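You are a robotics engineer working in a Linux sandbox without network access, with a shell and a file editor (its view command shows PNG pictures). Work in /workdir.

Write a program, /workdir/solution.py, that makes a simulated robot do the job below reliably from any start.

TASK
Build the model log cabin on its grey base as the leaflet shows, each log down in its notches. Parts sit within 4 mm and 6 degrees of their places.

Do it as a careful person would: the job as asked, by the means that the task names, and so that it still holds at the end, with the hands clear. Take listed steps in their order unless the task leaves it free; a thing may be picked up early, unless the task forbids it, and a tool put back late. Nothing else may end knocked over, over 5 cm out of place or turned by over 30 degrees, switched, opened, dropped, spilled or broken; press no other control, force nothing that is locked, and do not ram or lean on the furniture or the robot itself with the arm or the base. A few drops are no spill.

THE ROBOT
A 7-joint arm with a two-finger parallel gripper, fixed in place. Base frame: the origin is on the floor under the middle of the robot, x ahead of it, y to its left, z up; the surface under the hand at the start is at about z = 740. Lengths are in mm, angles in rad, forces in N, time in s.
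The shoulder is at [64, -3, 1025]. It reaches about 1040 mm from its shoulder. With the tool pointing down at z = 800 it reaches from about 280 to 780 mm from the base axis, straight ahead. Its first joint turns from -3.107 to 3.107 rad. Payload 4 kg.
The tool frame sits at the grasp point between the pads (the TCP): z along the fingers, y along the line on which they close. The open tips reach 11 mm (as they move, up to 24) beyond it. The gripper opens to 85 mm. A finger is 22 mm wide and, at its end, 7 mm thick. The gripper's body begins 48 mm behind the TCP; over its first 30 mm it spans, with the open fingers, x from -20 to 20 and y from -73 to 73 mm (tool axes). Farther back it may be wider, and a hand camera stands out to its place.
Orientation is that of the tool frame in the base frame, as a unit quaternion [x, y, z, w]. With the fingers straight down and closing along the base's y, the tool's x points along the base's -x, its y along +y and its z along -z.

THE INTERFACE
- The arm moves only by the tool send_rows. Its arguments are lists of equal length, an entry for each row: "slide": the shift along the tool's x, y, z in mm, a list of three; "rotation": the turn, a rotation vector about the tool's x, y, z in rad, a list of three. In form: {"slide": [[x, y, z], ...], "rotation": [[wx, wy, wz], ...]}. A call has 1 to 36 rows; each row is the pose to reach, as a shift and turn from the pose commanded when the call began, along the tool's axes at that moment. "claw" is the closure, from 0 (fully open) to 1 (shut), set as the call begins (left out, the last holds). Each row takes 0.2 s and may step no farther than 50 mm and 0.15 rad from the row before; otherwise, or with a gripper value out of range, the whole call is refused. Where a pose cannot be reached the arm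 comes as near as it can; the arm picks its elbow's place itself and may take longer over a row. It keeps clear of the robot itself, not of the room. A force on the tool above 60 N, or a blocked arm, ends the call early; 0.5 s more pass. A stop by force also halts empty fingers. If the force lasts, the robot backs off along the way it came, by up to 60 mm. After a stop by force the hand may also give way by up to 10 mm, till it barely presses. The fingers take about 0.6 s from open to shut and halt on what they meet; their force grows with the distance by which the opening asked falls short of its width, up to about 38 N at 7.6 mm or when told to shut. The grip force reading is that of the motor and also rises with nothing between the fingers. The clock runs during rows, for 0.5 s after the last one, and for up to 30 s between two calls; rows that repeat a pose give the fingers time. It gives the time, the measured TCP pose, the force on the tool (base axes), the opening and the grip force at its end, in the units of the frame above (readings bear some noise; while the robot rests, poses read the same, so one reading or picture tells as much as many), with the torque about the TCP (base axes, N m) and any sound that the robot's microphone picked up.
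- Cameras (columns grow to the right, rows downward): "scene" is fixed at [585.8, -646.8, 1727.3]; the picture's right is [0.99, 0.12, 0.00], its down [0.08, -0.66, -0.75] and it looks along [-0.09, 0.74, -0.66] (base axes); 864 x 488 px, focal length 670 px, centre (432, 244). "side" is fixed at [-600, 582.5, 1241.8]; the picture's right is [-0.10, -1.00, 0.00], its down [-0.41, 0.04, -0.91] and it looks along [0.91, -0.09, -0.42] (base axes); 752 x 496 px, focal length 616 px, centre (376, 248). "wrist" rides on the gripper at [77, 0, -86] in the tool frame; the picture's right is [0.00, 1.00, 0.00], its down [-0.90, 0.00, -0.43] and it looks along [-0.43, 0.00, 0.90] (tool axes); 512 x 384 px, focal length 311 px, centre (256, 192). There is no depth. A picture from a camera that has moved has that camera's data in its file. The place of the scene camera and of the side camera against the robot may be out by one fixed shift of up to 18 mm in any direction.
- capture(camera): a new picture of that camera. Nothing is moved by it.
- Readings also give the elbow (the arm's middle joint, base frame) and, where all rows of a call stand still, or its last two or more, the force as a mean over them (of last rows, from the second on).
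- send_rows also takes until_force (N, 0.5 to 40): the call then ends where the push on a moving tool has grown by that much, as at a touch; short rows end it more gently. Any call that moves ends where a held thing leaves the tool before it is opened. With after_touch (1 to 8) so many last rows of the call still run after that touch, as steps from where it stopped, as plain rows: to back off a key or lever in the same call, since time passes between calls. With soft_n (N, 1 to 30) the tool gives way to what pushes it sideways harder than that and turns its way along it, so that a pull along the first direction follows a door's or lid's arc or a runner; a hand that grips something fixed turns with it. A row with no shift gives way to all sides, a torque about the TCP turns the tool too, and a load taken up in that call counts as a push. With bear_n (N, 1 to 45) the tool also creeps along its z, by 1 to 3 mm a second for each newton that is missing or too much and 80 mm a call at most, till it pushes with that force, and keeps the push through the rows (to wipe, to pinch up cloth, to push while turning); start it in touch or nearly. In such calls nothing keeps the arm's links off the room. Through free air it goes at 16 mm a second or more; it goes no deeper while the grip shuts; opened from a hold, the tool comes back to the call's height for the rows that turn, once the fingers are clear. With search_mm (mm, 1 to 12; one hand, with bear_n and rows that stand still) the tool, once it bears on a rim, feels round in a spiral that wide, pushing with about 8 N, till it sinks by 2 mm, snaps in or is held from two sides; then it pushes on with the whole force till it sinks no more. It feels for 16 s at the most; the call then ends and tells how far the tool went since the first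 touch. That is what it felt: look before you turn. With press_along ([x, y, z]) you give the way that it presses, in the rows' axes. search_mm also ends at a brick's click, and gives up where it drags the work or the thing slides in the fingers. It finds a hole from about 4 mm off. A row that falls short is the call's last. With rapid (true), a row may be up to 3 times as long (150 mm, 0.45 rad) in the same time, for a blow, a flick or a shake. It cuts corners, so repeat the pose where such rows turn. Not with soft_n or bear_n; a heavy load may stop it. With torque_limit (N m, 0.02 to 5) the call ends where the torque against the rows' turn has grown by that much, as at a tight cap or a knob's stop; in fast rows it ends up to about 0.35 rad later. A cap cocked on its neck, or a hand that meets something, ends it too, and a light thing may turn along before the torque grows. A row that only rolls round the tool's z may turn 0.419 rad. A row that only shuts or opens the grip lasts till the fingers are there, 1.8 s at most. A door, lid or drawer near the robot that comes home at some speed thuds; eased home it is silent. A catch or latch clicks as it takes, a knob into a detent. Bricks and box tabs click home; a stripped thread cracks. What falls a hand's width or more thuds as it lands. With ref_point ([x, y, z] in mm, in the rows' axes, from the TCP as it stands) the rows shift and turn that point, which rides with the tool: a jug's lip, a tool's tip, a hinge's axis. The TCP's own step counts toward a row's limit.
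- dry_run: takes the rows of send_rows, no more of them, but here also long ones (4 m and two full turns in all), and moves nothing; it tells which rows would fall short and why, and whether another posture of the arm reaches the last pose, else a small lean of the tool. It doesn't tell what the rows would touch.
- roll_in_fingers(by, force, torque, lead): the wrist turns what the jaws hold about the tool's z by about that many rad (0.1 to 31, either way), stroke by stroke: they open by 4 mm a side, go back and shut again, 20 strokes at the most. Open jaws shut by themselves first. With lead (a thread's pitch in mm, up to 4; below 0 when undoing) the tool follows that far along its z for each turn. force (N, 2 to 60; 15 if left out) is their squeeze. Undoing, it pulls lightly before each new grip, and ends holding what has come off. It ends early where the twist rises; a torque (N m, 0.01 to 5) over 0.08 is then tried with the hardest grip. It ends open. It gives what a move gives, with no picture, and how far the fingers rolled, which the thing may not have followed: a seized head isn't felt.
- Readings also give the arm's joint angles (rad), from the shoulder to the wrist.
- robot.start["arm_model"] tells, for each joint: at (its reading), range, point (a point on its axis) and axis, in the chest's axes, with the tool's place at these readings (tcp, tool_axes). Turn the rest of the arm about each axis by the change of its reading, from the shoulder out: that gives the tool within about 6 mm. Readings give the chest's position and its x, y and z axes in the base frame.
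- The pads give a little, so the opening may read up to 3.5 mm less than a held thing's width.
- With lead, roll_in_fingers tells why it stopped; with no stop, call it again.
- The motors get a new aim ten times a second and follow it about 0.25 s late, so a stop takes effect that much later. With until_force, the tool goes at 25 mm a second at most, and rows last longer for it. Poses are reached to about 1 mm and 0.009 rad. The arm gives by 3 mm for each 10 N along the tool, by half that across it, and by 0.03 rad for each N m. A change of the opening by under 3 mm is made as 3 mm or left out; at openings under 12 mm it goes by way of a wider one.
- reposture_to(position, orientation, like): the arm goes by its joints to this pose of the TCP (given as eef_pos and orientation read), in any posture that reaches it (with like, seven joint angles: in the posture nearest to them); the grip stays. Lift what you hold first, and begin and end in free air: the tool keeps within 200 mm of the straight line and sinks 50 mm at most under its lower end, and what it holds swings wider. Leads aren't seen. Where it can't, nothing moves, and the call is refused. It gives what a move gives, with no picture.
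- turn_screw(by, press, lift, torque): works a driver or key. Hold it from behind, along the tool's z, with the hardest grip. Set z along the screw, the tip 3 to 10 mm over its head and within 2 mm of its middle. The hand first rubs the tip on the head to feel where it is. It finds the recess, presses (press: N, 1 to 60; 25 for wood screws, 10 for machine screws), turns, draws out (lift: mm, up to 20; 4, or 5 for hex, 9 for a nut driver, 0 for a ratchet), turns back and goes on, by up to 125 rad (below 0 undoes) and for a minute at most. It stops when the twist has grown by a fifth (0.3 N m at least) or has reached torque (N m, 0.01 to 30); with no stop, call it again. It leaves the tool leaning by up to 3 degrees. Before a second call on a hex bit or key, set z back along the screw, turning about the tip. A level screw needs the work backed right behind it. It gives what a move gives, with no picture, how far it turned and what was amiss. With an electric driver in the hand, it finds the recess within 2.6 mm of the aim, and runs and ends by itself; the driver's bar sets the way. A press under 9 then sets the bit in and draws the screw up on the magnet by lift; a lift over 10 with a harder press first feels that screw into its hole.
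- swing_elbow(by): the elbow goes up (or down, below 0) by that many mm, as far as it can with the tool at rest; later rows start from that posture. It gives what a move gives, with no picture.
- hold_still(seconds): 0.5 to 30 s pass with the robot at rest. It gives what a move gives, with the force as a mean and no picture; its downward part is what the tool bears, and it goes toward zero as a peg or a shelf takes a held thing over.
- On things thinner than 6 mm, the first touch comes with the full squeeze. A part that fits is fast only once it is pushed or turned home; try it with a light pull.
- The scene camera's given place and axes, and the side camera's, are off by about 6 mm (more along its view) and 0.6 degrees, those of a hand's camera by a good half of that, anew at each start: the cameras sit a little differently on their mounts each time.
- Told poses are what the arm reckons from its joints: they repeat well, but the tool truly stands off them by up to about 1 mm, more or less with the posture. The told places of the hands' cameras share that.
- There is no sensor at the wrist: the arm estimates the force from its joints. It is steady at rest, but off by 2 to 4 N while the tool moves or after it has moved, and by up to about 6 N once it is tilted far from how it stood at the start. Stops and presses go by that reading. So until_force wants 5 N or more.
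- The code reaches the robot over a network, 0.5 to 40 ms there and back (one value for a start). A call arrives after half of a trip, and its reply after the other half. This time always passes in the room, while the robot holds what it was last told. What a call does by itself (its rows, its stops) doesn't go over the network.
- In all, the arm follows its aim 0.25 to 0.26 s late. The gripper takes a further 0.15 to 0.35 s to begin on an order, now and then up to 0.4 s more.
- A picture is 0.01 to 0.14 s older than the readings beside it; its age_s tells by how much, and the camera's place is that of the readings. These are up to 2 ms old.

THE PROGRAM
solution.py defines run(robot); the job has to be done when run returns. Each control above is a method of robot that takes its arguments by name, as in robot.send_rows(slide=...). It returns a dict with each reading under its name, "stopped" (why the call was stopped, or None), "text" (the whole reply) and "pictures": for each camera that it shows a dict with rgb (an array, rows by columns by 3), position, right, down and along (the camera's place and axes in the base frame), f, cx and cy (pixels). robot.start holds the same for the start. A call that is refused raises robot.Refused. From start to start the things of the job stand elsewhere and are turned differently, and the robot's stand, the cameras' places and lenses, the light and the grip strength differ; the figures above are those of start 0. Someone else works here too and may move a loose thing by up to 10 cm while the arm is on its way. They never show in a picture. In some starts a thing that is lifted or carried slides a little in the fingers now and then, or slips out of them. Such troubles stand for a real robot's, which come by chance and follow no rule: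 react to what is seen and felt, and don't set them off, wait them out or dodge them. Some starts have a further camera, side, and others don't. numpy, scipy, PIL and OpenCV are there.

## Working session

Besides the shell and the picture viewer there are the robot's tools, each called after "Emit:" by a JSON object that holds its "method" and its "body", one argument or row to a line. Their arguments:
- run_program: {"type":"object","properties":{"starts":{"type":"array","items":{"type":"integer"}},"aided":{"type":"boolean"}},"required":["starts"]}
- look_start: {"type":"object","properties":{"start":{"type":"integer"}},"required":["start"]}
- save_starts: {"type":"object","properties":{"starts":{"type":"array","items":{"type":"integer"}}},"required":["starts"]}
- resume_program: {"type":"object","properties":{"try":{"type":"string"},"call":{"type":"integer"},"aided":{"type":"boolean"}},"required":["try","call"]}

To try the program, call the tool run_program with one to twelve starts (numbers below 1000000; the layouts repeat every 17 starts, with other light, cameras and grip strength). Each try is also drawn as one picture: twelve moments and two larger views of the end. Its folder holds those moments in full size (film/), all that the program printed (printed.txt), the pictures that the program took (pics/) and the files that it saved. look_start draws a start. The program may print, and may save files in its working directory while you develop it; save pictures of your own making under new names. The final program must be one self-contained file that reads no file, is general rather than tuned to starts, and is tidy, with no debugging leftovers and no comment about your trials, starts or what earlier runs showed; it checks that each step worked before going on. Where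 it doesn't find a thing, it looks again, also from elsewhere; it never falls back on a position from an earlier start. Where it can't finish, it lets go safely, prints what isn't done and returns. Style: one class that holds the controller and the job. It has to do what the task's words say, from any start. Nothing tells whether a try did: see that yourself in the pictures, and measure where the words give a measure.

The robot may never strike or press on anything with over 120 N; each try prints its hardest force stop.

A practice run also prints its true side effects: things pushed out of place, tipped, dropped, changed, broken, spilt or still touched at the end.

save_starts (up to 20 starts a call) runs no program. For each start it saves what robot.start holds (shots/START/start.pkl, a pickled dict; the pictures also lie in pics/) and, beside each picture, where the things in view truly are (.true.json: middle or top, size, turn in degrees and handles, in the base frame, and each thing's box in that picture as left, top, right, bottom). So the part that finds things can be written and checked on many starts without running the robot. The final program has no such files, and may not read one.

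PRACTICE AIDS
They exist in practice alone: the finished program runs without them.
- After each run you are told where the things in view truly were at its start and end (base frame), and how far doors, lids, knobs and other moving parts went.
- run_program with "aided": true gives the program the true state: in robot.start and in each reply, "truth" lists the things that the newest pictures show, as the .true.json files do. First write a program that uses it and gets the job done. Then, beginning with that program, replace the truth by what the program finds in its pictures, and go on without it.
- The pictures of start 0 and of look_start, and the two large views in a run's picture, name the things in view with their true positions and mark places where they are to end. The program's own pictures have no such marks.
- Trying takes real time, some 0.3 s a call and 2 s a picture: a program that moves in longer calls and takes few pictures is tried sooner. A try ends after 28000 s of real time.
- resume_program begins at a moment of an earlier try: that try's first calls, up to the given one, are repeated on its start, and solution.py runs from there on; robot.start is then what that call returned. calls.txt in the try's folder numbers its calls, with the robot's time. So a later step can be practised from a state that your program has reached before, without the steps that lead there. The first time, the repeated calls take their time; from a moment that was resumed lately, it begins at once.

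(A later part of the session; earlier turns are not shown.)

```bash
cd /workdir; wc -l src/*.py; cat build.sh res.sh; cat src/a_geo.py src/b_parts.py
```

```text
  162 src/a_geo.py
  230 src/b_parts.py
  415 src/c_vision.py
  206 src/d_motion.py
  344 src/e_look.py
  119 src/f_plan.py
  202 src/g_job.py
    4 src/z_run.py
 1682 total
#!/bin/bash
cd /workdir
if [ -n "$1" ]; then cat src/[a-y]_*.py "$@" > solution.py; else cat src/[a-z]_*.py | grep -v 'self\.note(' > solution.py; fi
python -m py_compile solution.py && wc -l solution.py
#!/bin/bash
# res.sh RUN N DROPS
printf "\nRUN='$1'; N=$2; DROPS=${3:-[]}\n" > /workdir/tmp/_p.py; /workdir/build.sh dev/dbg.py tmp/_p.py dev/res.py
"""Builds the model log cabin on its base, step by step as the leaflet shows.

Every part is a union of convex pieces. The wrist camera finds a part by its colour in plan views
of the table and then fits its edges. The same models serve to choose grasps that keep clear.
Lengths are in mm and angles in rad.
"""
import itertools
from contextlib import suppress
from functools import lru_cache
from types import SimpleNamespace as Record

import cv2
import numpy as np
from scipy.ndimage import minimum_filter1d
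from scipy.optimize import least_squares
from scipy.spatial import ConvexHull, cKDTree
from scipy.spatial.transform import Rotation

PI = np.pi
TABLE = 740.0


# ---------------------------------------------------------------- geometry

def pose(position=(0, 0, 0), turn=(0, 0, 0)):
    """A 4 x 4 pose from a position and a rotation vector."""
    T = np.eye(4)
    T[:3, :3] = cv2.Rodrigues(np.array(turn, float))[0]
    T[:3, 3] = position
    return T


def flat(x, y, z, yaw=0.0):
    """A level pose."""
    return pose((x, y, z), (0, 0, yaw))


def turned(x=0.0, y=0.0, z=0.0):
    return pose(turn=(x, y, z))


def apply(T, points):
    return np.asarray(points) @ T[:3, :3].T + T[:3, 3]


def inv(T):
    return np.linalg.inv(T)


def norm(v, axis=-1):
    return np.linalg.norm(v, axis=axis)


def twist(T):
    """Position and rotation vector of a pose."""
    return np.r_[T[:3, 3], Rotation.from_matrix(T[:3, :3]).as_rotvec()]


def untwist(change):
    return pose(change[:3], change[3:])


def apart(A, B):
    """Distance and angle between two poses."""
    change = twist(inv(A) @ B)
    return norm(change[:3]), norm(change[3:])


def yaw_of(T):
    return np.arctan2(T[1, 0], T[0, 0])


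def heading(angle):
    return np.array([np.cos(angle), np.sin(angle), 0])


def ramp(x, low, high):
    return np.clip((x - low) / (high - low), 0, 1)


def wrap(angle, period=2 * PI):
    return (angle + period / 2) % period - period / 2


def box(xs, ys, zs):
    return np.array(list(itertools.product(xs, ys, zs)), float)


def bar(xs, section):
    """A prism along x with the given (y, z) section."""
    return np.array([(x, y, z) for x in xs for y, z in section], float)


def solid(pieces, step=4.0):
    """A union of convex pieces: their planes, and points along the union's edges."""
    planes, edges = [], []
    for corners in pieces:
        faces = ConvexHull(corners).equations
        faces = faces[np.unique(faces.round(3) + 0.0, axis=0, return_index=True)[1]]
        planes.append(faces)
        on = np.abs(corners @ faces[:, :3].T + faces[:, 3]) < 1e-2
        for i, j in itertools.combinations(range(len(corners)), 2):
            length = norm(corners[j] - corners[i])
            if (on[i] & on[j]).sum() >= 2 and length > 2.5:
                n = max(2, round(length / step))
                along = (corners[j] - corners[i]) / length
                edges += [np.r_[corners[i] + along * length * (k + 0.5) / n, along] for k in range(n)]
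    most = max(map(len, planes))
    shape = Record(pieces=pieces, corners=np.vstack(pieces),
                   planes=np.array([np.resize(p, (most, 4)) for p in planes]).swapaxes(0, 1))
    shape.radius = norm(shape.corners).max()
    edges = np.array(edges)
    edges = edges[np.unique(edges[:, :3].round(1), axis=0, return_index=True)[1]]
    points, along = edges[:, :3], edges[:, 3:]

    # An edge between two pieces that lie flush is none; of the others, keep the faces on both sides.
    u = np.cross(along, (0.31, 0.57, 0.76))
    u /= norm(u)[:, None]
    turn = np.linspace(0, 2 * PI, 72, endpoint=False)[:, None]
    ring = u[:, None] * np.cos(turn) + np.cross(along, u)[:, None] * np.sin(turn)
    inside = depth(shape, points[:, None] + 0.2 * ring) > -1e-6
    count = inside.sum(1)
    real = (np.abs(count - 36) > 3) & (count < 70) & (count > 0)
    rows = np.arange(len(points))
    sides = np.stack([ring[rows, (inside & ~np.roll(inside, k, 1)).argmax(1)] for k in (1, -1)], 1)
    reach = np.arange(0.5, 6.1, 0.5)
    level = depth(shape, points[:, None, None] + sides[:, :, None] * reach[:, None])
    width = 0.5 + 0.5 * np.cumprod(np.abs(level) < 0.1 + 0.09 * reach, axis=2).sum(2)
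    shape.points, shape.along, shape.sides = points[real], along[real], (sides * width[..., None])[real]
    shape.wire = np.vstack([shape.points, np.unique(shape.corners, axis=0), [piece.mean(0) for piece in pieces]])
    return shape


def depth(shape, points):
    """How deep the points lie in a solid; below zero outside."""
    heights = shape.planes[..., :3] @ points.reshape(-1, 3).T + shape.planes[..., 3:]
    return -heights.max(0).min(0).reshape(points.shape[:-1])


def hidden(shape, eye, points, slack=0.4):
    """Which of the points a solid hides from the eye (all in the solid's frame)."""
    start = (shape.planes[..., :3] @ eye + shape.planes[..., 3] + slack * 0.2)[..., None]
    rate = shape.planes[..., :3] @ (points - eye).T
    rate[np.abs(rate) < 1e-9] = 1e-9
    t = -start / rate
    enter = np.where(rate < 0, t, 0).max(0)
    leave = np.where(rate > 0, t, 9).min(0)
    return ((enter < leave) & (enter < 1 - slack / norm(points - eye))).any(0)


def gap(shape, T, things, most=20.0):
    """The least distance from a solid at T to the things, up to `most`; below zero where they overlap."""
    for thing in things:
        A = inv(thing.T) @ T
        if norm(A[:3, 3]) < shape.radius + thing.shape.radius + most:
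            for body, points in ((thing.shape, apply(A, shape.wire)), (shape, apply(inv(A), thing.shape.wire))):
                near = ((points > body.corners.min(0) - most) & (points < body.corners.max(0) + most)).all(1)
                if near.any():
                    most = min(most, -depth(body, points[near]).max())
                if most < -3:
                    return most
    return most


# ---------------------------------------------------------------- the kit

BROWN, GREEN, GREY, COOL, ODD, PALE, WARM, ANY = range(8)


def chamfered(y, z, cut):
    """A rectangular section with its corners cut off."""
    return [(s * a, t * b) for a, b in ((y, z - cut), (y - cut, z)) for s in (1, -1) for t in (1, -1)]


def log_pieces(start, end, notches, half=False):
    """The pieces of a log along x, notched from above and below."""
    xs = [start] + [x + s * 12.5 for x in notches for s in (-1, 1)] + [end]
    sections = [chamfered(11, 11, 4.8), list(itertools.product((-11, 11), (-5.5, 5.5)))]
    if half:
        sections = [[p for p in section if p[1] > 0] + [(11, 0), (-11, 0)] for section in sections]
    return [bar(xs[i:i + 2], sections[i % 2]) for i in range(len(xs) - 1)]


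def base_pieces():
    pieces = [box((-111.7, 111.7), (-99.7, 87.7), (0, 13.8)), box((-26, 26), (-92, -68), (13.8, 19))]
    for y, sill in ((48, (-96, 96, (-70, 70))), (-48, (-96, -23.5, (-70,))), (-48, (23.5, 96, (70,)))):
        pieces += [piece + (0, y, 14) for piece in log_pieces(*sill, half=True)]
    return pieces + [box((-22, 22), (-48 + s * 7, -48 + s * 15), (13.8, 22.7)) for s in (1, -1)]


def gable_pieces():
    outline = (74, 11), (74, 11.7), (7.2, 11), (7.2, 50.6)
    slopes = [np.array([(s * x, y, z) for x, z in outline for y in (-6, 6)]) for s in (1, -1)]
    return log_pieces(-74, 74, (-48, 48)) + slopes + [box((-7.2, 7.2), (-6, 6), (11, 36.5))]


def roof_pieces():
    slopes = [bar((-104, 104), [(0, 49), (0, 54), (s * 85.5, 0), (s * 85.5, 4.6)]) for s in (1, -1)]
    ridge = [box((s * 12.5, s * 104), (-7, 7), (50, 68)) for s in (1, -1)]
    return slopes + ridge + [box((-12.2, 12.2), (-12.2, 12.2), (49, 55.7)), box((-3, 3), (-3, 3), (55, 67))]


def door_pieces():
    return [np.vstack([box((-22, 22), (-6, 6), (-25.7, 25.7)), box((-20.7, 20.7), (-4.7, 4.7), (-27, 27))])]


def leaflet_pieces():
    return [bar((-208.5, 208.5), [(0, 0), (3, 0), (139, 269), (142, 269)]), box((-208.5, 208.5), (3, 190), (0, 2))]


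def both_ways(*values):
    return sorted({s * value for value in values for s in (1, -1)}, key=abs)


def rest(width, xs, at, low, turn=turned(), cost=0.0, roll=0.0, sway=0.0, shallow=(0, 4)):
    """A way in which a part lies stably, `turn` away from upright, and how it is held from above then.

    It is `width` thick between the fingers, and held at one of `xs` and the height `at`, with the tips no lower
    than `low`. Closing fingers right it by up to `roll`; let go, it rights itself by up to `sway`.
    """
    return Record(width=width, xs=xs, at=at, low=low, turn=turn, cost=cost, roll=roll, sway=sway, shallow=shallow)


def kind_of(pieces, count, colour, least, alike=(turned(),), rests=(), paint=ANY, twins=(turned(),),
            lead=0, slack=0.08, sure=0.32, vague=0):
    """A kind of part. From the score `least` it counts as seen, and from `sure` as seen in its place.

    Its pieces account for the colours `paint`. The turns `alike` leave it the same, the turns `twins` nearly so.
    It meets its seat `lead` above its place, and may be let go there rolled by `slack`. Colour alone leaves its
    heading open by `vague`.
    """
    return Record(pieces=pieces, count=count, colour=colour, least=least, alike=np.array(alike), rests=rests, sure=sure,
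                  paint=np.resize(paint, len(pieces)), twins=np.array(twins), lead=lead, slack=slack, vague=vague)


def kind_of_log(half, notches, count, xs):
    rests = [rest(22, xs, 0, -8.5, roll=0.42, sway=0.4), rest(22, xs, 0, -8.5, turned(PI / 2), 8, shallow=(0, 4, 10))]
    rests += [rest(24, xs, 0, -4, turned(s * PI / 4), 4, shallow=(0, 3)) for s in (1, -1)]
    alike, ends = (OVER, HALF_TURN[:1]) if len(notches) == 2 else (OVER[::2], HALF_TURN)
    return kind_of(log_pieces(-half, half, notches), count, BROWN, 0.24, alike, rests, BROWN,
                   [way.turn @ end for way in rests for end in ends], 5.5, 0.16)


HALF_TURN = [turned(), turned(z=PI)]
OVER = [A @ B for B in (turned(), turned(PI)) for A in HALF_TURN]
KINDS = {
    'base': kind_of(base_pieces(), 1, GREY, 0.06, paint=[GREY] * 2 + [BROWN] * 11 + [ANY] * 2),
    'leaflet': kind_of(leaflet_pieces(), 1, COOL, 0.04),
    'roof': kind_of(roof_pieces(), 1, GREEN, 0.18, HALF_TURN,
                    [rest(14, both_ways(26, 36), 63, 53, roll=0.42, sway=0.08)], [GREEN] * 2 + [ANY] * 4, lead=8),
    'gable': kind_of(gable_pieces(), 2, BROWN, 0.24, HALF_TURN,
                     [rest(12, both_ways(0, 14), 29, 16, roll=0.42, sway=0.08),
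                      rest(61, (0,), 0, -4.5, pose((0, 19.5, 0), (PI / 2, 0, 0)), 8, shallow=(0, 2))], BROWN, lead=5.5),
    'long log': kind_of_log(96, (-70, 70), 4, both_ways(0, 20, 40)),
    'cross log': kind_of_log(74, (-48, 48), 6, both_ways(0, 11, 22)),
    'short log': kind_of_log(36.5, (10.5,), 4, (-14, -9)),
    'beam': kind_of([bar((-96, 96), chamfered(6, 6, 1.7))], 1, PALE, 0.125,
                    [A @ turned(k * PI / 2) for k in range(4) for A in HALF_TURN],
                    [rest(12, both_ways(0, 20, 40), 1, -3.7, roll=0.42, sway=0.4)], lead=13, sure=0.19),
    'door': kind_of(door_pieces(), 1, COOL, 0.12, OVER,
                    [rest(12, (0,), 15, 2, roll=0.42), rest(12, both_ways(12), 10, -3, turned(y=PI / 2), 8),
                     rest(44, both_ways(12), 0, -4.5, turned(z=PI / 2) @ turned(PI / 2), 8, shallow=(0,))],
                    lead=9, vague=0.3),
    'chimney': kind_of([box((-10.9, 10.9), (-10.9, 10.9), (-20, 20))], 1, ODD, 0.18,
                       [turned(z=k * PI / 2) @ A for A in OVER[::2] for k in range(4)],
                       [rest(22, (0,), 11, 0, roll=0.42, sway=0.16),
                        rest(22, both_ways(8), 0, -8.5, turned(y=PI / 2), 8)], lead=12.5, slack=0, sure=0.4, vague=0.52),
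}


def leaflet_slots():
    """The places on the base, whose door side is -y, in the order of the leaflet's steps."""
    def across(kind, z):
        return [(kind, flat(x, 0, z, PI / 2)) for x in (-70, 70)]

    def walls(z):
        return [('short log', flat(-59.5, -48, z, PI)), ('short log', flat(59.5, -48, z)), ('long log', flat(0, 48, z))]

    steps = [[('door', flat(0, -48, 41))], across('cross log', 25), walls(36), across('cross log', 47), walls(58),
             across('cross log', 69), [('long log', flat(0, y, 80)) for y in (-48, 48)], across('gable', 91),
             [('beam', flat(0, 0, 134))], [('roof', flat(0, 0, 97.6))], [('chimney', flat(0, 0, 173.3))]]
    return [Record(kind=kind, place=place, step=n, part=None, meant=place, tries=0)
            for n, step in enumerate(steps, 1) for kind, place in step]


@lru_cache(maxsize=None)
def shape_of(kind):
    return solid(KINDS[kind].pieces, 12.0 if kind == 'leaflet' else 4.0)


@lru_cache(maxsize=None)
def cloud_of(kind):
    """Points that fill a part."""
    shape = shape_of(kind)
    grid = box(*(np.linspace(low, high, int((high - low) / 3) + 2)
                 for low, high in zip(shape.corners.min(0), shape.corners.max(0))))
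    return grid[depth(shape, grid) > -0.3]


def thing(kind, T):
    """A part at a pose. `place` is its pose on the base once it is built in; `votes` weigh its `twins`."""
    return Record(kind=kind, shape=shape_of(kind), T=T, place=None, twins=np.eye(4)[None], votes=np.zeros(1),
                  doubtful=False)


def resting(kind, T, level):
    """The pose T, raised or lowered till the part touches the level."""
    return flat(0, 0, level - apply(T, shape_of(kind).corners)[:, 2].min()) @ T


def play(kind, length):
    """A twist in a part's frame by which its corners move about so far."""
    size = np.ptp(shape_of(kind).corners, axis=0) / 2
    return np.r_[[length] * 3, np.minimum(0.06 * length, length / norm(size * (1 - np.eye(3))))]


# ---------------------------------------------------------------- the hand

UPPER_ARM, FOREARM, HAND, SPAN = 420.8, 314.4, 309.5, 728.0
OPENINGS = (0, 8.8, 12.4, 17.2, 21.2, 25.2, 29.2, 34.4, 42.4, 51.2, 68.4, 85.2)
CLAWS = (1, 0.9, 0.85, 0.8, 0.75, 0.7, 0.65, 0.6, 0.5, 0.4, 0.2, 0)
TILTS = both_ways(0, 0.1, 0.2, 0.32, 0.45, 0.6, 0.8)
DOWN = turned(PI)
MOUNT = pose((76.8, 0, -86.1), (0, -0.4448, 0)) @ turned(z=PI / 2)


def finger_tip(opening):
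    """How far the finger tips reach beyond the TCP."""
    return np.sqrt(57.5 ** 2 - (opening / 2 - 5.5) ** 2) - 34


@lru_cache(maxsize=None)
def hand_shape(opening, grow=0.0):
    """The fingers, their links and the gripper's body; unless grown, also the camera and the wrist."""
    tip, pieces = finger_tip(opening), []
    for s in (1, -1):
        def level(x, out, z):
            return box((-x - grow, x + grow), (s * (opening / 2 - grow), s * (opening / 2 + out + grow)), (z,))
        pieces += [np.vstack([level(11, 7, tip + grow), level(11, 7, tip - 38)]),
                   np.vstack([level(7, 11, tip - 6.5), level(7, 13.5, tip - 12), level(9, 31, tip - 47)]),
                   np.vstack([level(19.5, 14, tip - 39), box((-19.5, 19.5), (s * 8, s * 22), (-75,))]),
                   np.vstack([level(14, 31, tip - 46), box((-14, 14), (s * 10, s * 70), (-70,))])]
    pieces += [box((-20, 20), (-25, 25), (-48, -70)), box((-20, 20), (-70, 70), (-70, -100))]
    if not grow:
        pieces += [box((-60, 97), (-45, 45), (-84, -170)), box((-45, 45), (-45, 45), (-170, -330))]
    return solid(pieces, 8.0)


def lowest(shape, T):
    """The height of a solid's lowest point, for one pose or many."""
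    return (T[..., 2, :3] @ shape.corners.T).min(-1) + T[..., 2, 3]


def too_flat(T):
    """Infinite for tool poses that lean too far to work near a table."""
    return np.where(T[..., 2, 2] < -0.65, 0, np.inf)


@lru_cache(maxsize=None)
def table_poses(kind):
    """The poses in which a part may be let go on a table at height 0, and what speaks against each."""
    found = [(resting(kind, turned(roll) @ way.turn @ A, 0), way.cost + 4 * abs(roll))
             for way in KINDS[kind].rests for roll in both_ways(*np.arange(0, way.sway + 0.01, 0.08))
             for A in KINDS[kind].alike]
    return [np.array(column) for column in zip(*found)]


def lay_down(kind, held, width):
    """The best pose in which a grip can leave a part on a table at height 0, and what speaks against it."""
    poses, costs = table_poses(kind)
    lifts = np.maximum(-1.5 - lowest(hand_shape(width + 5), poses @ held), 0)
    costs = costs + 0.7 * lifts + too_flat(poses @ held)
    return flat(0, 0, lifts[costs.argmin()]) @ poses[costs.argmin()], costs.min()


@lru_cache(maxsize=None)
def grips(kind):
    """Ways to hold a part: the tool's pose in its frame while taking it and once held, and their costs."""
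    found = []
    for way in KINDS[kind].rests:
        tips = box((-9.5, 9.5), (-way.width / 2 - 11, way.width / 2 + 11), (0,))
        for x, pitch, roll, flip, shallow in itertools.product(
                way.xs, np.linspace(-0.8, 0.8, 17), both_ways(*np.arange(0, way.roll + 0.01, 0.06)), (0, PI), way.shallow):
            centre = pose((x, 0, way.at))
            take = centre @ turned(roll) @ turned(y=pitch) @ turned(z=flip) @ DOWN
            beyond = (way.low + shallow - 2 * abs(roll) - apply(take, tips)[:, 2].min()) / take[2, 2]
            if beyond > (-6 if way.cost else -0.5):
                take = take @ pose((0, 0, beyond - finger_tip(way.width)))
                held = inv(way.turn) @ centre @ turned(-roll) @ inv(centre) @ take
                cost = 1.5 * abs(pitch) + 8 * abs(roll) + 0.1 * shallow + abs(abs(x) - abs(way.xs[0])) / 40
                found.append((inv(way.turn) @ take, held, way.width, cost, lay_down(kind, held, way.width)[1]))
    return Record(**dict(zip(('take', 'held', 'width', 'cost', 'aside'), map(np.array, zip(*found)))))
```

```bash
cd /workdir; cat src/c_vision.py
```

```text
# ---------------------------------------------------------------- pictures

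def told_pose(picture):
    axes = np.column_stack([picture['right'], picture['down'], picture['along']])
    return pose(picture['position'], Rotation.from_matrix(axes).as_rotvec())


def make_view(picture, opening, mount, lens):
    """A wrist picture as brightness and two tints, with the poses of the camera and the tool."""
    told = told_pose(picture) @ mount
    tones = np.log(cv2.GaussianBlur(np.asarray(picture['rgb'], np.float32), (0, 0), 0.6) + 10)
    red, green, blue = cv2.split(tones)
    view = Record(told=told, f=picture['f'], centre=np.array([picture['cx'], picture['cy']]) - 0.5,
                  image=cv2.merge([(red + green + blue) / 3, 2.5 * (red - green), 1.5 * (green - blue)]),
                  hand=Record(shape=hand_shape(round(opening), 2.0), T=told @ inv(MOUNT)))
    set_lens(view, lens)
    return view


def set_lens(view, lens):
    """Puts a view's camera at its true seat, and marks where the fingers leave the view open."""
    view.eye, view.open = view.told @ lens, np.ones(view.image.shape[:2], np.uint8)
    for piece in view.hand.shape.pieces[:8]:
        outline = project(view, apply(inv(MOUNT @ lens), piece))
        cv2.fillConvexPoly(view.open, cv2.convexHull(outline.astype(np.int32)), 0)


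def project(view, points):
    """Pixels of points that are given in the camera's frame."""
    return view.f * points[..., :2] / np.maximum(points[..., 2:], 1.0) + view.centre


def table_tint(views):
    """The commonest yellowish tint in the pictures."""
    tints = np.vstack([view.image[::4, ::4, 1:][view.open[::4, ::4] > 0] for view in views])
    tints = tints[tints[:, 1] > np.percentile(tints[:, 1], 50)]
    tint = np.median(tints, axis=0)
    for width in (0.3, 0.2, 0.1, 0.1):
        tint = tints[norm(tints - tint) < width].mean(0)
    return tint


def colours(view, tint):
    """For each pixel, how much it is of each colour; the last layer tells where the hand leaves the view open."""
    image = cv2.GaussianBlur(view.image, (0, 0), 0.8)
    light, tints = image[..., 0], image[..., 1:] - tint.astype(np.float32)
    warm = ramp(tints[..., 1], -0.14, -0.06)
    for width in (0.3, 0.2):
        plain = ramp(-norm(tints), -width, -width / 2) * view.open
        tints -= cv2.blur(tints * plain[..., None], (91, 91)) / (cv2.blur(plain, (91, 91)) + 0.05)[..., None]
    red, yellow = cv2.split(tints)
    brown = ramp(red, 0.25, 0.55) * ramp(yellow, -0.45, -0.25)
    green = ramp(-red, 0.25, 0.55) * ramp(yellow, -0.3, -0.1)
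    cool = ramp(-yellow, 0.12, 0.3) * ramp(-red, -0.7, -0.4)
    plain = ramp(-np.abs(red - 0.05), -0.35, -0.2) * ramp(yellow, -0.3, -0.15)
    wide = np.ones((int(7000 / max(view.eye[2, 3] - TABLE, 150)),) * 2)
    around = cv2.dilate(cv2.erode(cv2.blur(light, (5, 5)) * (plain > 0.3), wide), wide, iterations=3)
    pale = plain * ramp(light - np.where(around > 0, around, np.percentile(around, 70) - 0.15), -0.01, 0.08)
    grey, odd = cool * ramp(red, -1.0, -0.7), ramp(norm(tints), 0.08, 0.22)
    layers = [brown, green, grey, cool, odd, pale, warm, np.ones_like(light)]
    return np.dstack(layers).astype(np.float32) * view.open[..., None]


def silhouette(view, parts, colour=None):
    """Where the parts lie in a view, or only their pieces of one colour."""
    mask = np.zeros(view.open.shape, np.uint8)
    for part in parts:
        A = inv(view.eye) @ part.T
        for piece, paint in zip(part.shape.pieces, KINDS[part.kind].paint):
            seen = apply(A, piece)
            if colour in (None, paint) and seen[:, 2].min() > 10:
                cv2.fillConvexPoly(mask, cv2.convexHull((8 * project(view, seen)).astype(np.int32)), 1, shift=3)
    return mask


def unexplained(view, known):
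    """The pixels that are in open view and that no known thing accounts for."""
    explained = np.zeros_like(view.open)
    for colour in {paint for part in known for paint in KINDS[part.kind].paint}:
        explained |= cv2.dilate(silhouette(view, known, colour), np.ones((3, 3))) & (view.colours[..., colour] > 0.1)
    return view.open > cv2.dilate(explained, np.ones((3, 3)))


def make_plan(views, known, level):
    """A grid over what the views show, with the heights of the known things and the colours that they leave."""
    eyes = np.array([view.eye[:2, 3] for view in views])
    plan = Record(views=views, colours=[view.colours * unexplained(view, known)[..., None] for view in views],
                  corner=eyes.min(0) - 420, step=2.0, level=level, size=np.ptp(eyes, axis=0).astype(int) // 2 + 420)
    relief = np.zeros(plan.size[::-1], np.float32)
    for part in known:
        if part.kind != 'leaflet':
            points = apply(part.T, cloud_of(part.kind))
            cells = np.clip(((points[:, :2] - plan.corner) / plan.step).round().astype(int), 0, plan.size - 1)
            np.maximum.at(relief, (cells[:, 1], cells[:, 0]), points[:, 2] - level)
    plan.relief = cv2.morphologyEx(relief, cv2.MORPH_CLOSE, np.ones((3, 3)))
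    return plan


def plan_view(plan, colour, height):
    """Where on a level plane the views show a colour (1), another one (-1) or nothing (0)."""
    plane = np.array([[plan.step, 0, plan.corner[0]], [0, plan.step, plan.corner[1]],
                      [0, 0, plan.level + height], [0, 0, 1]])
    total = 0
    for view, layers in zip(plan.views, plan.colours):
        optics = np.array([[view.f, 0, view.centre[0]], [0, view.f, view.centre[1]], [0, 0, 1]])
        total = total + cv2.warpPerspective(layers[..., [colour, ANY]].copy(), optics @ inv(view.eye)[:3] @ plane,
                                            plan.size.tolist(), flags=cv2.INTER_LINEAR | cv2.WARP_INVERSE_MAP)
    return (2 * total[..., 0] - total[..., 1]) / (total[..., 1] + 0.7)


def probes(kind, lying):
    """Points (x, y, z, colour, weight) that tell a part at rest by its colour, on it and round it."""
    shape, colour = shape_of(kind), KINDS[kind].colour
    if kind == 'leaflet':
        groups = [(box(np.arange(-200, 201, 25), [y], [2 * y]), colour, 1 / 3) for y in (10, 20, 30)]
        groups += [(box([s * 225], (10,), (20,)), colour, -0.2) for s in (1, -1)]
        groups += [(box(np.arange(-200, 201, 25), (-10,), (0,)), colour, -0.6)]
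    else:
        low, high = (f(apply(lying, shape.corners), axis=0) for f in (np.min, np.max))
        inset = np.minimum(4, (high - low) / 3)
        xs, ys = (np.linspace(low[i] + inset[i], high[i] - inset[i], int(np.clip((high - low)[i] / 8, 3, 9)))
                  for i in (0, 1))
        columns = box(xs, ys, np.arange(high[2], 0, -1.0) - 0.5).reshape(len(xs) * len(ys), -1, 3)
        inside = depth(shape, apply(inv(lying), columns)) > 0
        tops = columns[np.arange(len(columns)), inside.argmax(1)][inside.any(1)]
        z = [tops[:, 2].min()]
        groups = [(np.vstack([tops, tops * (1, 1, 0.5)]) if colour == ODD else tops, colour, 1.0)]
        for i, s in itertools.product((0, 1), (0, 1)):
            out = [(low[i] - 4, high[i] + 4)[s]]
            side = box(xs, out, z) if i else box(out, ys, z)
            groups += [(side, colour, -0.3)] + [(side, ODD, -0.1)] * (colour == PALE)
    return np.vstack([np.c_[points, np.full((len(points), 2), (c, w / len(points)))] for points, c, w in groups])


def settle(kind, lying, yaw, plan, cells):
    """How a part would come to lie on the known things if dropped over each cell: tilts, and lifts for each."""
    under = apply(lying, shape_of(kind).wire)
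    centre, slim = under.mean(0), np.ptp(under[:, 1]) < 30
    under = under[under[:, 2] <= centre[2]]
    under = under[np.argsort(under[:, 0])[::1 + len(under) // 40]]
    pitches = both_ways(0, 0.08, 0.16, 0.26, 0.38, 0.52, 0.7, 0.9)
    turns = [turned(z=yaw) @ turned(roll, pitch) for pitch in pitches
             for roll in ((0,) if slim else both_ways(0, 0.2, 0.45, 0.75)) if not roll or pitch in pitches[::2]]
    lifts = []
    for turn in turns:
        points = apply(turn, under).astype(np.float32)
        offsets = (points[:, :2] / plan.step).round().astype(int) @ (1, plan.size[0])
        lifts.append((plan.relief.take(cells + offsets[:, None], mode='clip') - points[:, 2:]).max(0))
    heights = np.array(lifts) + [[apply(turn, centre)[2]] for turn in turns]
    return turns, np.where(heights < heights.min(0) + 2.5, lifts, np.nan)


def candidates(kind, turn, plan, outline, most, fallen):
    """The poses within an outline at which the colours in a plan suit a part best, standing or as it has fallen."""
    lying = resting(kind, turn, 0)
    points = probes(kind, lying)
    size = np.ptp(points[:, :2], axis=0)
    shades, shade = np.unique(points[:, 3].astype(int), return_inverse=True)
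    layers = int((points[:, 2].max() + fallen * (plan.relief.max() + 30)) / 8) + 2
    maps = np.array([plan_view(plan, colour, 8 * layer) for colour in shades for layer in range(layers)])
    area = np.zeros(maps[0].shape, np.uint8)
    cv2.fillConvexPoly(area, ((outline - plan.corner) / plan.step).astype(np.int32), 1)
    stride = int(np.clip(size.min() / 14, 1 + fallen, 3))
    likely = cv2.dilate(maps[shade[0] * layers:][:layers].max(0), np.ones((stride * 3,) * 2)) > 0.05
    seeds = np.argwhere((likely & (area > 0))[::stride, ::stride])[:, ::-1] * stride
    cells = seeds @ (1, plan.size[0])
    period = PI if any(apart(turn @ A @ inv(turn), turned(z=PI))[1] < 0.1 for A in KINDS[kind].alike) else 2 * PI
    yaws = np.arange(0, period, min(0.2, 1.5 * stride * plan.step / norm(points[:, :2]).max()))
    scores, poses = np.zeros((len(yaws), len(seeds))), np.zeros((len(yaws), len(seeds), 2), np.float32)
    settled = []
    for i, yaw in enumerate(yaws):
        turns, lifts = settle(kind, lying, yaw, plan, cells) if fallen else ([turned(z=yaw)], np.zeros((1, len(cells))))
        settled.append(turns)
        for k, lift in enumerate(lifts):
            use, moved = np.flatnonzero(np.isfinite(lift)), apply(turns[k], points[:, :3])
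            layer = np.clip((moved[:, 2] + (lift[use, None] if fallen else 0)) / 8 + 0.5, 0, layers - 1).astype(int)
            offsets = (moved[:, :2] / plan.step).round().astype(int) @ (1, plan.size[0])
            score = maps.take(cells[use, None] + offsets + (shade * layers + layer) * maps[0].size, mode='clip')
            score = score @ points[:, 4].astype(np.float32)
            better = use[score > scores[i, use]]
            scores[i, use] = np.maximum(scores[i, use], score)
            poses[i, better] = np.c_[np.full(len(better), k), lift[better]]
    found = []
    while len(found) < most and scores.size and scores.max() > 0.1:
        i, j = np.unravel_index(scores.argmax(), scores.shape)
        k, lift = poses[i, j]
        found.append(flat(*(plan.corner + seeds[j] * plan.step), plan.level + lift) @ settled[i][int(k)] @ lying)
        along, across = apply(turned(z=-yaws[i]), np.c_[seeds - seeds[j], seeds[:, 0]] * plan.step).T[:2]
        near = (0.1, 0.25, 0.2) if fallen else (0.4, 0.5, 0.8)
        scores[np.ix_(np.abs(wrap(yaws - yaws[i], period)) < near[2],
                      (np.abs(along) < near[0] * size[0]) & (np.abs(across) < near[1] * size[1]))] = 0
    return found


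# ---------------------------------------------------------------- edges

def visible_edges(view, part, others):
    """Points on a part's edges that a view should show, and how their pixels follow a shift of the points."""
    shape, A = part.shape, inv(view.eye) @ part.T
    seen = apply(A, shape.points)
    pixel = project(view, seen)
    index = np.flatnonzero((seen[:, 2] > 20) & (np.abs(pixel - view.centre) < view.centre - 4).all(1))
    if not any(other is view.hand for other in others):
        index = index[view.open[pixel[index, 1].astype(int), pixel[index, 0].astype(int)] > 0]
    eye, ray = view.eye[:3, 3], part.T[:3, 3] - view.eye[:3, 3]
    for other in [part] + [x for x in others if x is not part]:
        off = other.T[:3, 3] - eye
        if len(index) and norm(off - ray * np.clip(off @ ray / (ray @ ray), 0, 1)) < shape.radius + other.shape.radius:
            into = inv(other.T)
            index = index[~hidden(other.shape, apply(into, eye), apply(into @ part.T, shape.points[index]))]
    seen, pixel = seen[index], pixel[index]
    tangent = project(view, seen + shape.along[index] @ A[:3, :3].T) - pixel
    length = norm(tangent) + 1e-9
    tangent /= length[:, None]
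    normal = np.c_[-tangent[:, 1], tangent[:, 0]]
    sides = ((project(view, seen[:, None] + shape.sides[index] @ A[:3, :3].T) - pixel[:, None]) * normal[:, None]).sum(2)
    outline = sides[:, 0] * sides[:, 1] > 0
    keep = (length > 0.3 * view.f / seen[:, 2]) & (outline | (np.abs(sides).min(1) > 2.5))
    rate = np.c_[normal, -(normal * seen[:, :2]).sum(1) / seen[:, 2]] * view.f / seen[:, 2:]
    return Record(view=view, pixel=pixel[keep], tangent=tangent[keep], normal=normal[keep], outline=outline[keep],
                  point=apply(view.eye, seen[keep]), rate=rate[keep] @ view.eye[:3, :3].T)


def all_edges(views, parts, others):
    found = [visible_edges(view, part, others) for view in views for part in parts]
    return [edges for edges in found if len(edges.pixel)]


def jacobian(edges, frame):
    """Pixels across the edges for each unit of a twist that is given in a frame."""
    rate = edges.rate @ frame[:3, :3]
    return np.c_[rate, np.cross(apply(inv(frame), edges.point), rate)]


def strength(edges, reach):
    """How strong an edge of the right direction is, from 0 to 1, at half pixels across each point."""
    offsets = np.arange(-reach - 1, reach + 1.01, 0.5)
    across = edges.pixel[:, None] + edges.normal[:, None] * offsets[:, None]
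    before, at, after = (cv2.remap(edges.view.image, (across + k * edges.tangent[:, None]).astype(np.float32), None,
                                   cv2.INTER_LINEAR, borderMode=cv2.BORDER_REPLICATE) for k in (-1.5, 0, 1.5))
    mean = (before + at + after) / 3
    step = norm(mean[:, 4:] - mean[:, :-4])
    clean = np.maximum(step - norm((after - before)[:, 2:-2]) * 2 / 3, 0)
    return step, clean / (clean + 0.15)


def nearest_edge(edges, reach):
    """The offset in pixels from each point to the likeliest edge in the picture, and that edge's strength."""
    step, power = strength(edges, reach + 0.5)
    a, b, c = step[:, :-2], step[:, 1:-1], step[:, 2:]
    offsets = np.arange(-reach, reach + 0.01, 0.5)
    power = np.where((b >= a) & (b > c), power[:, 1:-1], 0)
    best = np.arange(len(power)), (power * np.exp(-0.5 * (offsets / (0.6 * reach)) ** 2)).argmax(1)
    return offsets[best[1]] + 0.25 * (a - c)[best] / np.minimum((a - 2 * b + c)[best], -1e-6), power[best]


def shift(parts, frame, change):
    """Moves parts together by a twist that is given in a frame."""
    motion = frame @ untwist(change) @ inv(frame)
    for part in parts:
        part.T = motion @ part.T


def best_twist(score, spread):
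    """The twist within about the spread that scores best, by a search that narrows."""
    random, best = np.random.default_rng(0), np.zeros((1, 6))
    for scale, keep in ((1, 40), (0.4, 20), (0.15, 8), (0.06, 1)):
        steps = random.normal(size=(1200, 6)) * spread * scale
        tries = np.vstack([best, np.repeat(best, len(steps) // len(best), 0) + steps])
        best = tries[np.argsort(-score(tries) * (1 - 0.01 * ((tries / spread) ** 2).sum(1)))[:keep]]
    return best[0]


def onto_edges(found, jacobians, spread):
    """The twist within about the spread that lays most points on edges."""
    J = np.vstack(jacobians).astype(np.float32)
    reach = int(np.clip(2.5 * np.percentile(norm(J * spread), 90), 3, 45))
    power = np.vstack([strength(edges, reach)[1] * (1 + edges.outline[:, None]) for edges in found])
    power = cv2.GaussianBlur(power.astype(np.float32), (7, 1), 1.2)
    power = np.pad(np.maximum(power - power.mean(1, keepdims=True), 0), ((0, 0), (1, 1)))
    rate = np.abs(J[:, :3]) / norm(J[:, :3])[:, None]
    weight = (rate ** 2 / ((rate ** 2).sum(0) + 8) ** 0.7).sum(1)
    use = np.random.default_rng(0).permutation(len(J))[:500]
    J, power, weight = J[use], power[use], weight[use]

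    def score(tries):
        column = np.clip(2 * (tries.astype(np.float32) @ J.T + reach) + 1.5, 0, power.shape[1] - 1).astype(int)
        return power[np.arange(len(J)), column] @ weight

    return best_twist(score, spread)


def onto_colour(views, part):
    """Moves a part whose colour is its own alone, in any way, till it covers most of that colour in the views."""
    sort = KINDS[part.kind]
    pieces = np.array([piece for piece, paint in zip(sort.pieces, sort.paint) if paint == sort.colour])
    maps = [cv2.resize(2 * view.colours[..., sort.colour] - view.open * 0.8, None, fx=0.25, fy=0.25,
                       interpolation=cv2.INTER_AREA) for view in views]

    def covered(shown, outlines):
        mask = np.zeros(shown.shape, np.uint8)
        for outline in outlines.astype(np.int32):
            cv2.fillConvexPoly(mask, cv2.convexHull(outline), 1, shift=2)
        return shown[mask > 0].sum()

    def score(tries):
        moved = pieces @ Rotation.from_rotvec(-tries[:, 3:]).as_matrix()[:, None] + tries[:, None, None, :3]
        return np.sum([[covered(shown, outlines) for outlines in project(view, apply(inv(view.eye) @ part.T, moved))]
                       for view, shown in zip(views, maps)], axis=0)

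    part.T = part.T @ untwist(best_twist(score, np.array([25, 25, 25, 0.3, 0.3, 0.3])))


def normal_equations(edges, J, reach):
    offset, power = nearest_edge(edges, reach)
    weight = 0.5 * power * (power > 0.15) / (1 + (4 * offset / reach) ** 2) ** 2
    return J.T @ (J * weight[:, None]), J.T @ (weight * offset)


def fit(views, parts, others, spread, frame=None, rounds=1):
    """Moves parts as one body onto their edges in the views. The spread is a twist in the frame (or the first part's)."""
    frame = parts[0].T if frame is None else frame
    spread, start, H = np.maximum(spread, 1e-6), parts[0].T, np.zeros((6, 6))
    for reach in [0] * rounds + [3] + [2] * 6:
        found = all_edges(views, parts, others)
        if not found:
            break
        jacobians = [jacobian(edges, frame) for edges in found]
        if reach:
            H, b = (sum(x) for x in zip(*(normal_equations(e, J, reach) for e, J in zip(found, jacobians))))
            so_far = twist(inv(frame) @ parts[0].T @ inv(start) @ frame)
            change = np.linalg.solve(H + np.diag(spread ** -2), b - so_far / spread ** 2)
            shift(parts, frame, 1.3 * change)
            if reach == 2 and norm(change * (1, 1, 1, 80, 80, 80)) < 0.05:
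                break
        else:
            shift(parts, frame, onto_edges(found, jacobians, spread))
    return H


def refit(views, parts, others, narrow, wide, frame):
    """Fits parts close to where they are thought to be, or farther off where the edges clearly say so."""
    start, results = [part.T for part in parts], []
    for spread, rounds, bonus in ((narrow, 0, 0.06), (wide, 2, 0)):
        for part, T in zip(parts, start):
            part.T = T
        fit(views, parts, others, np.array(spread), frame, rounds)
        results.append((evidence(views, parts, others, 0.25 - bonus), [part.T for part in parts]))
    for part, T in zip(parts, max(results, key=lambda result: result[0])[1]):
        part.T = T


def agreement(views, part, others):
    """How well a part lies on edges in the views, lengthwise and crosswise, and how much of it they show."""
    hits, total = np.zeros(3), np.zeros(3)
    for edges in all_edges(views, [part], others):
        offset, power = nearest_edge(edges, 2)
        rate = edges.rate @ part.T[:3, :3]
        weight = (rate / norm(rate)[:, None]) ** 4 * (1 + edges.outline[:, None])
        hits += (power * np.exp(-0.5 * (offset / 0.9) ** 2)) @ weight
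        total += weight.sum(0)
    share = total / (total + 6)
    return np.exp(share @ np.log(hits / (total + 1e-9) + 0.02) / (share.sum() + 1e-9)) * (total.sum() > 0), total.sum()


def evidence(views, parts, others, usual=0.25):
    """How much of the parts' edges the views show, beyond what is usual by chance."""
    total = 0.0
    for edges in all_edges(views, parts, others):
        offset, power = nearest_edge(edges, 2)
        total += (power * np.exp(-0.5 * (offset / 0.9) ** 2) - usual).sum()
    return total


def colour_shares(views, part, others):
    """How much of the part's colour the views show inside its silhouette, and how much round it."""
    sums, cross = np.zeros((2, 2)), np.ones((3, 3))
    near = [x for x in others if norm(x.T[:2, 3] - part.T[:2, 3]) < part.shape.radius + x.shape.radius + 50]
    for view in views:
        mask = silhouette(view, [part])
        if mask.any():
            free, colour = unexplained(view, near), view.colours[..., KINDS[part.kind].colour]
            inner = cv2.erode(mask, cross) > 0
            outer = cv2.dilate(mask, cross, iterations=5) > cv2.dilate(mask, cross)
            sums += [(colour[area & free].sum(), (area & free).sum()) for area in (inner, outer)]
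    return (sums[:, 0] + 0.5 * 20) / (sums[:, 1] + 20)


def contrast(views, part, others):
    return np.subtract(*colour_shares(views, part, others))


def calibrate(views, base, lens):
    """The camera's true seat against its told one, from several views of the base; moves the base to suit."""
    sights = []
    for view in views:
        seen = thing('base', base.T)
        H = fit([view], [seen], [], np.array([5, 5, 6, 0.015, 0.015, 0.015]), rounds=2)
        score, shown = agreement([view], seen, [])
        if shown > 150:
            wobble = np.diag([0.3, 0.3, 0.3, 0.001, 0.001, 0.001]) ** 2
            weight = np.linalg.cholesky(inv(inv(H + 1e-6 * np.eye(6)) + wobble)).T
            sights.append((view.told, inv(view.eye) @ seen.T, weight))
    level = flat(*base.T[:2, 3], TABLE, yaw_of(base.T))
    prior = np.array([4, 4, 12, 0.01, 0.01, 0.01, 30, 30, 0.7, 0.001, 0.001, 0.2])

    def misfit(x):
        return np.concatenate([weight @ twist(inv(told @ untwist(x[:6]) @ seen) @ level @ untwist(x[6:]))
                               for told, seen, weight in sights] + [x / prior])

    x = least_squares(misfit, np.r_[twist(lens), np.zeros(6)], x_scale=prior, loss='cauchy', f_scale=2.5).x
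    base.T = flat(*(level @ untwist(x[6:]))[:3, 3], yaw_of(level) + x[11])
    return untwist(x[:6])
```

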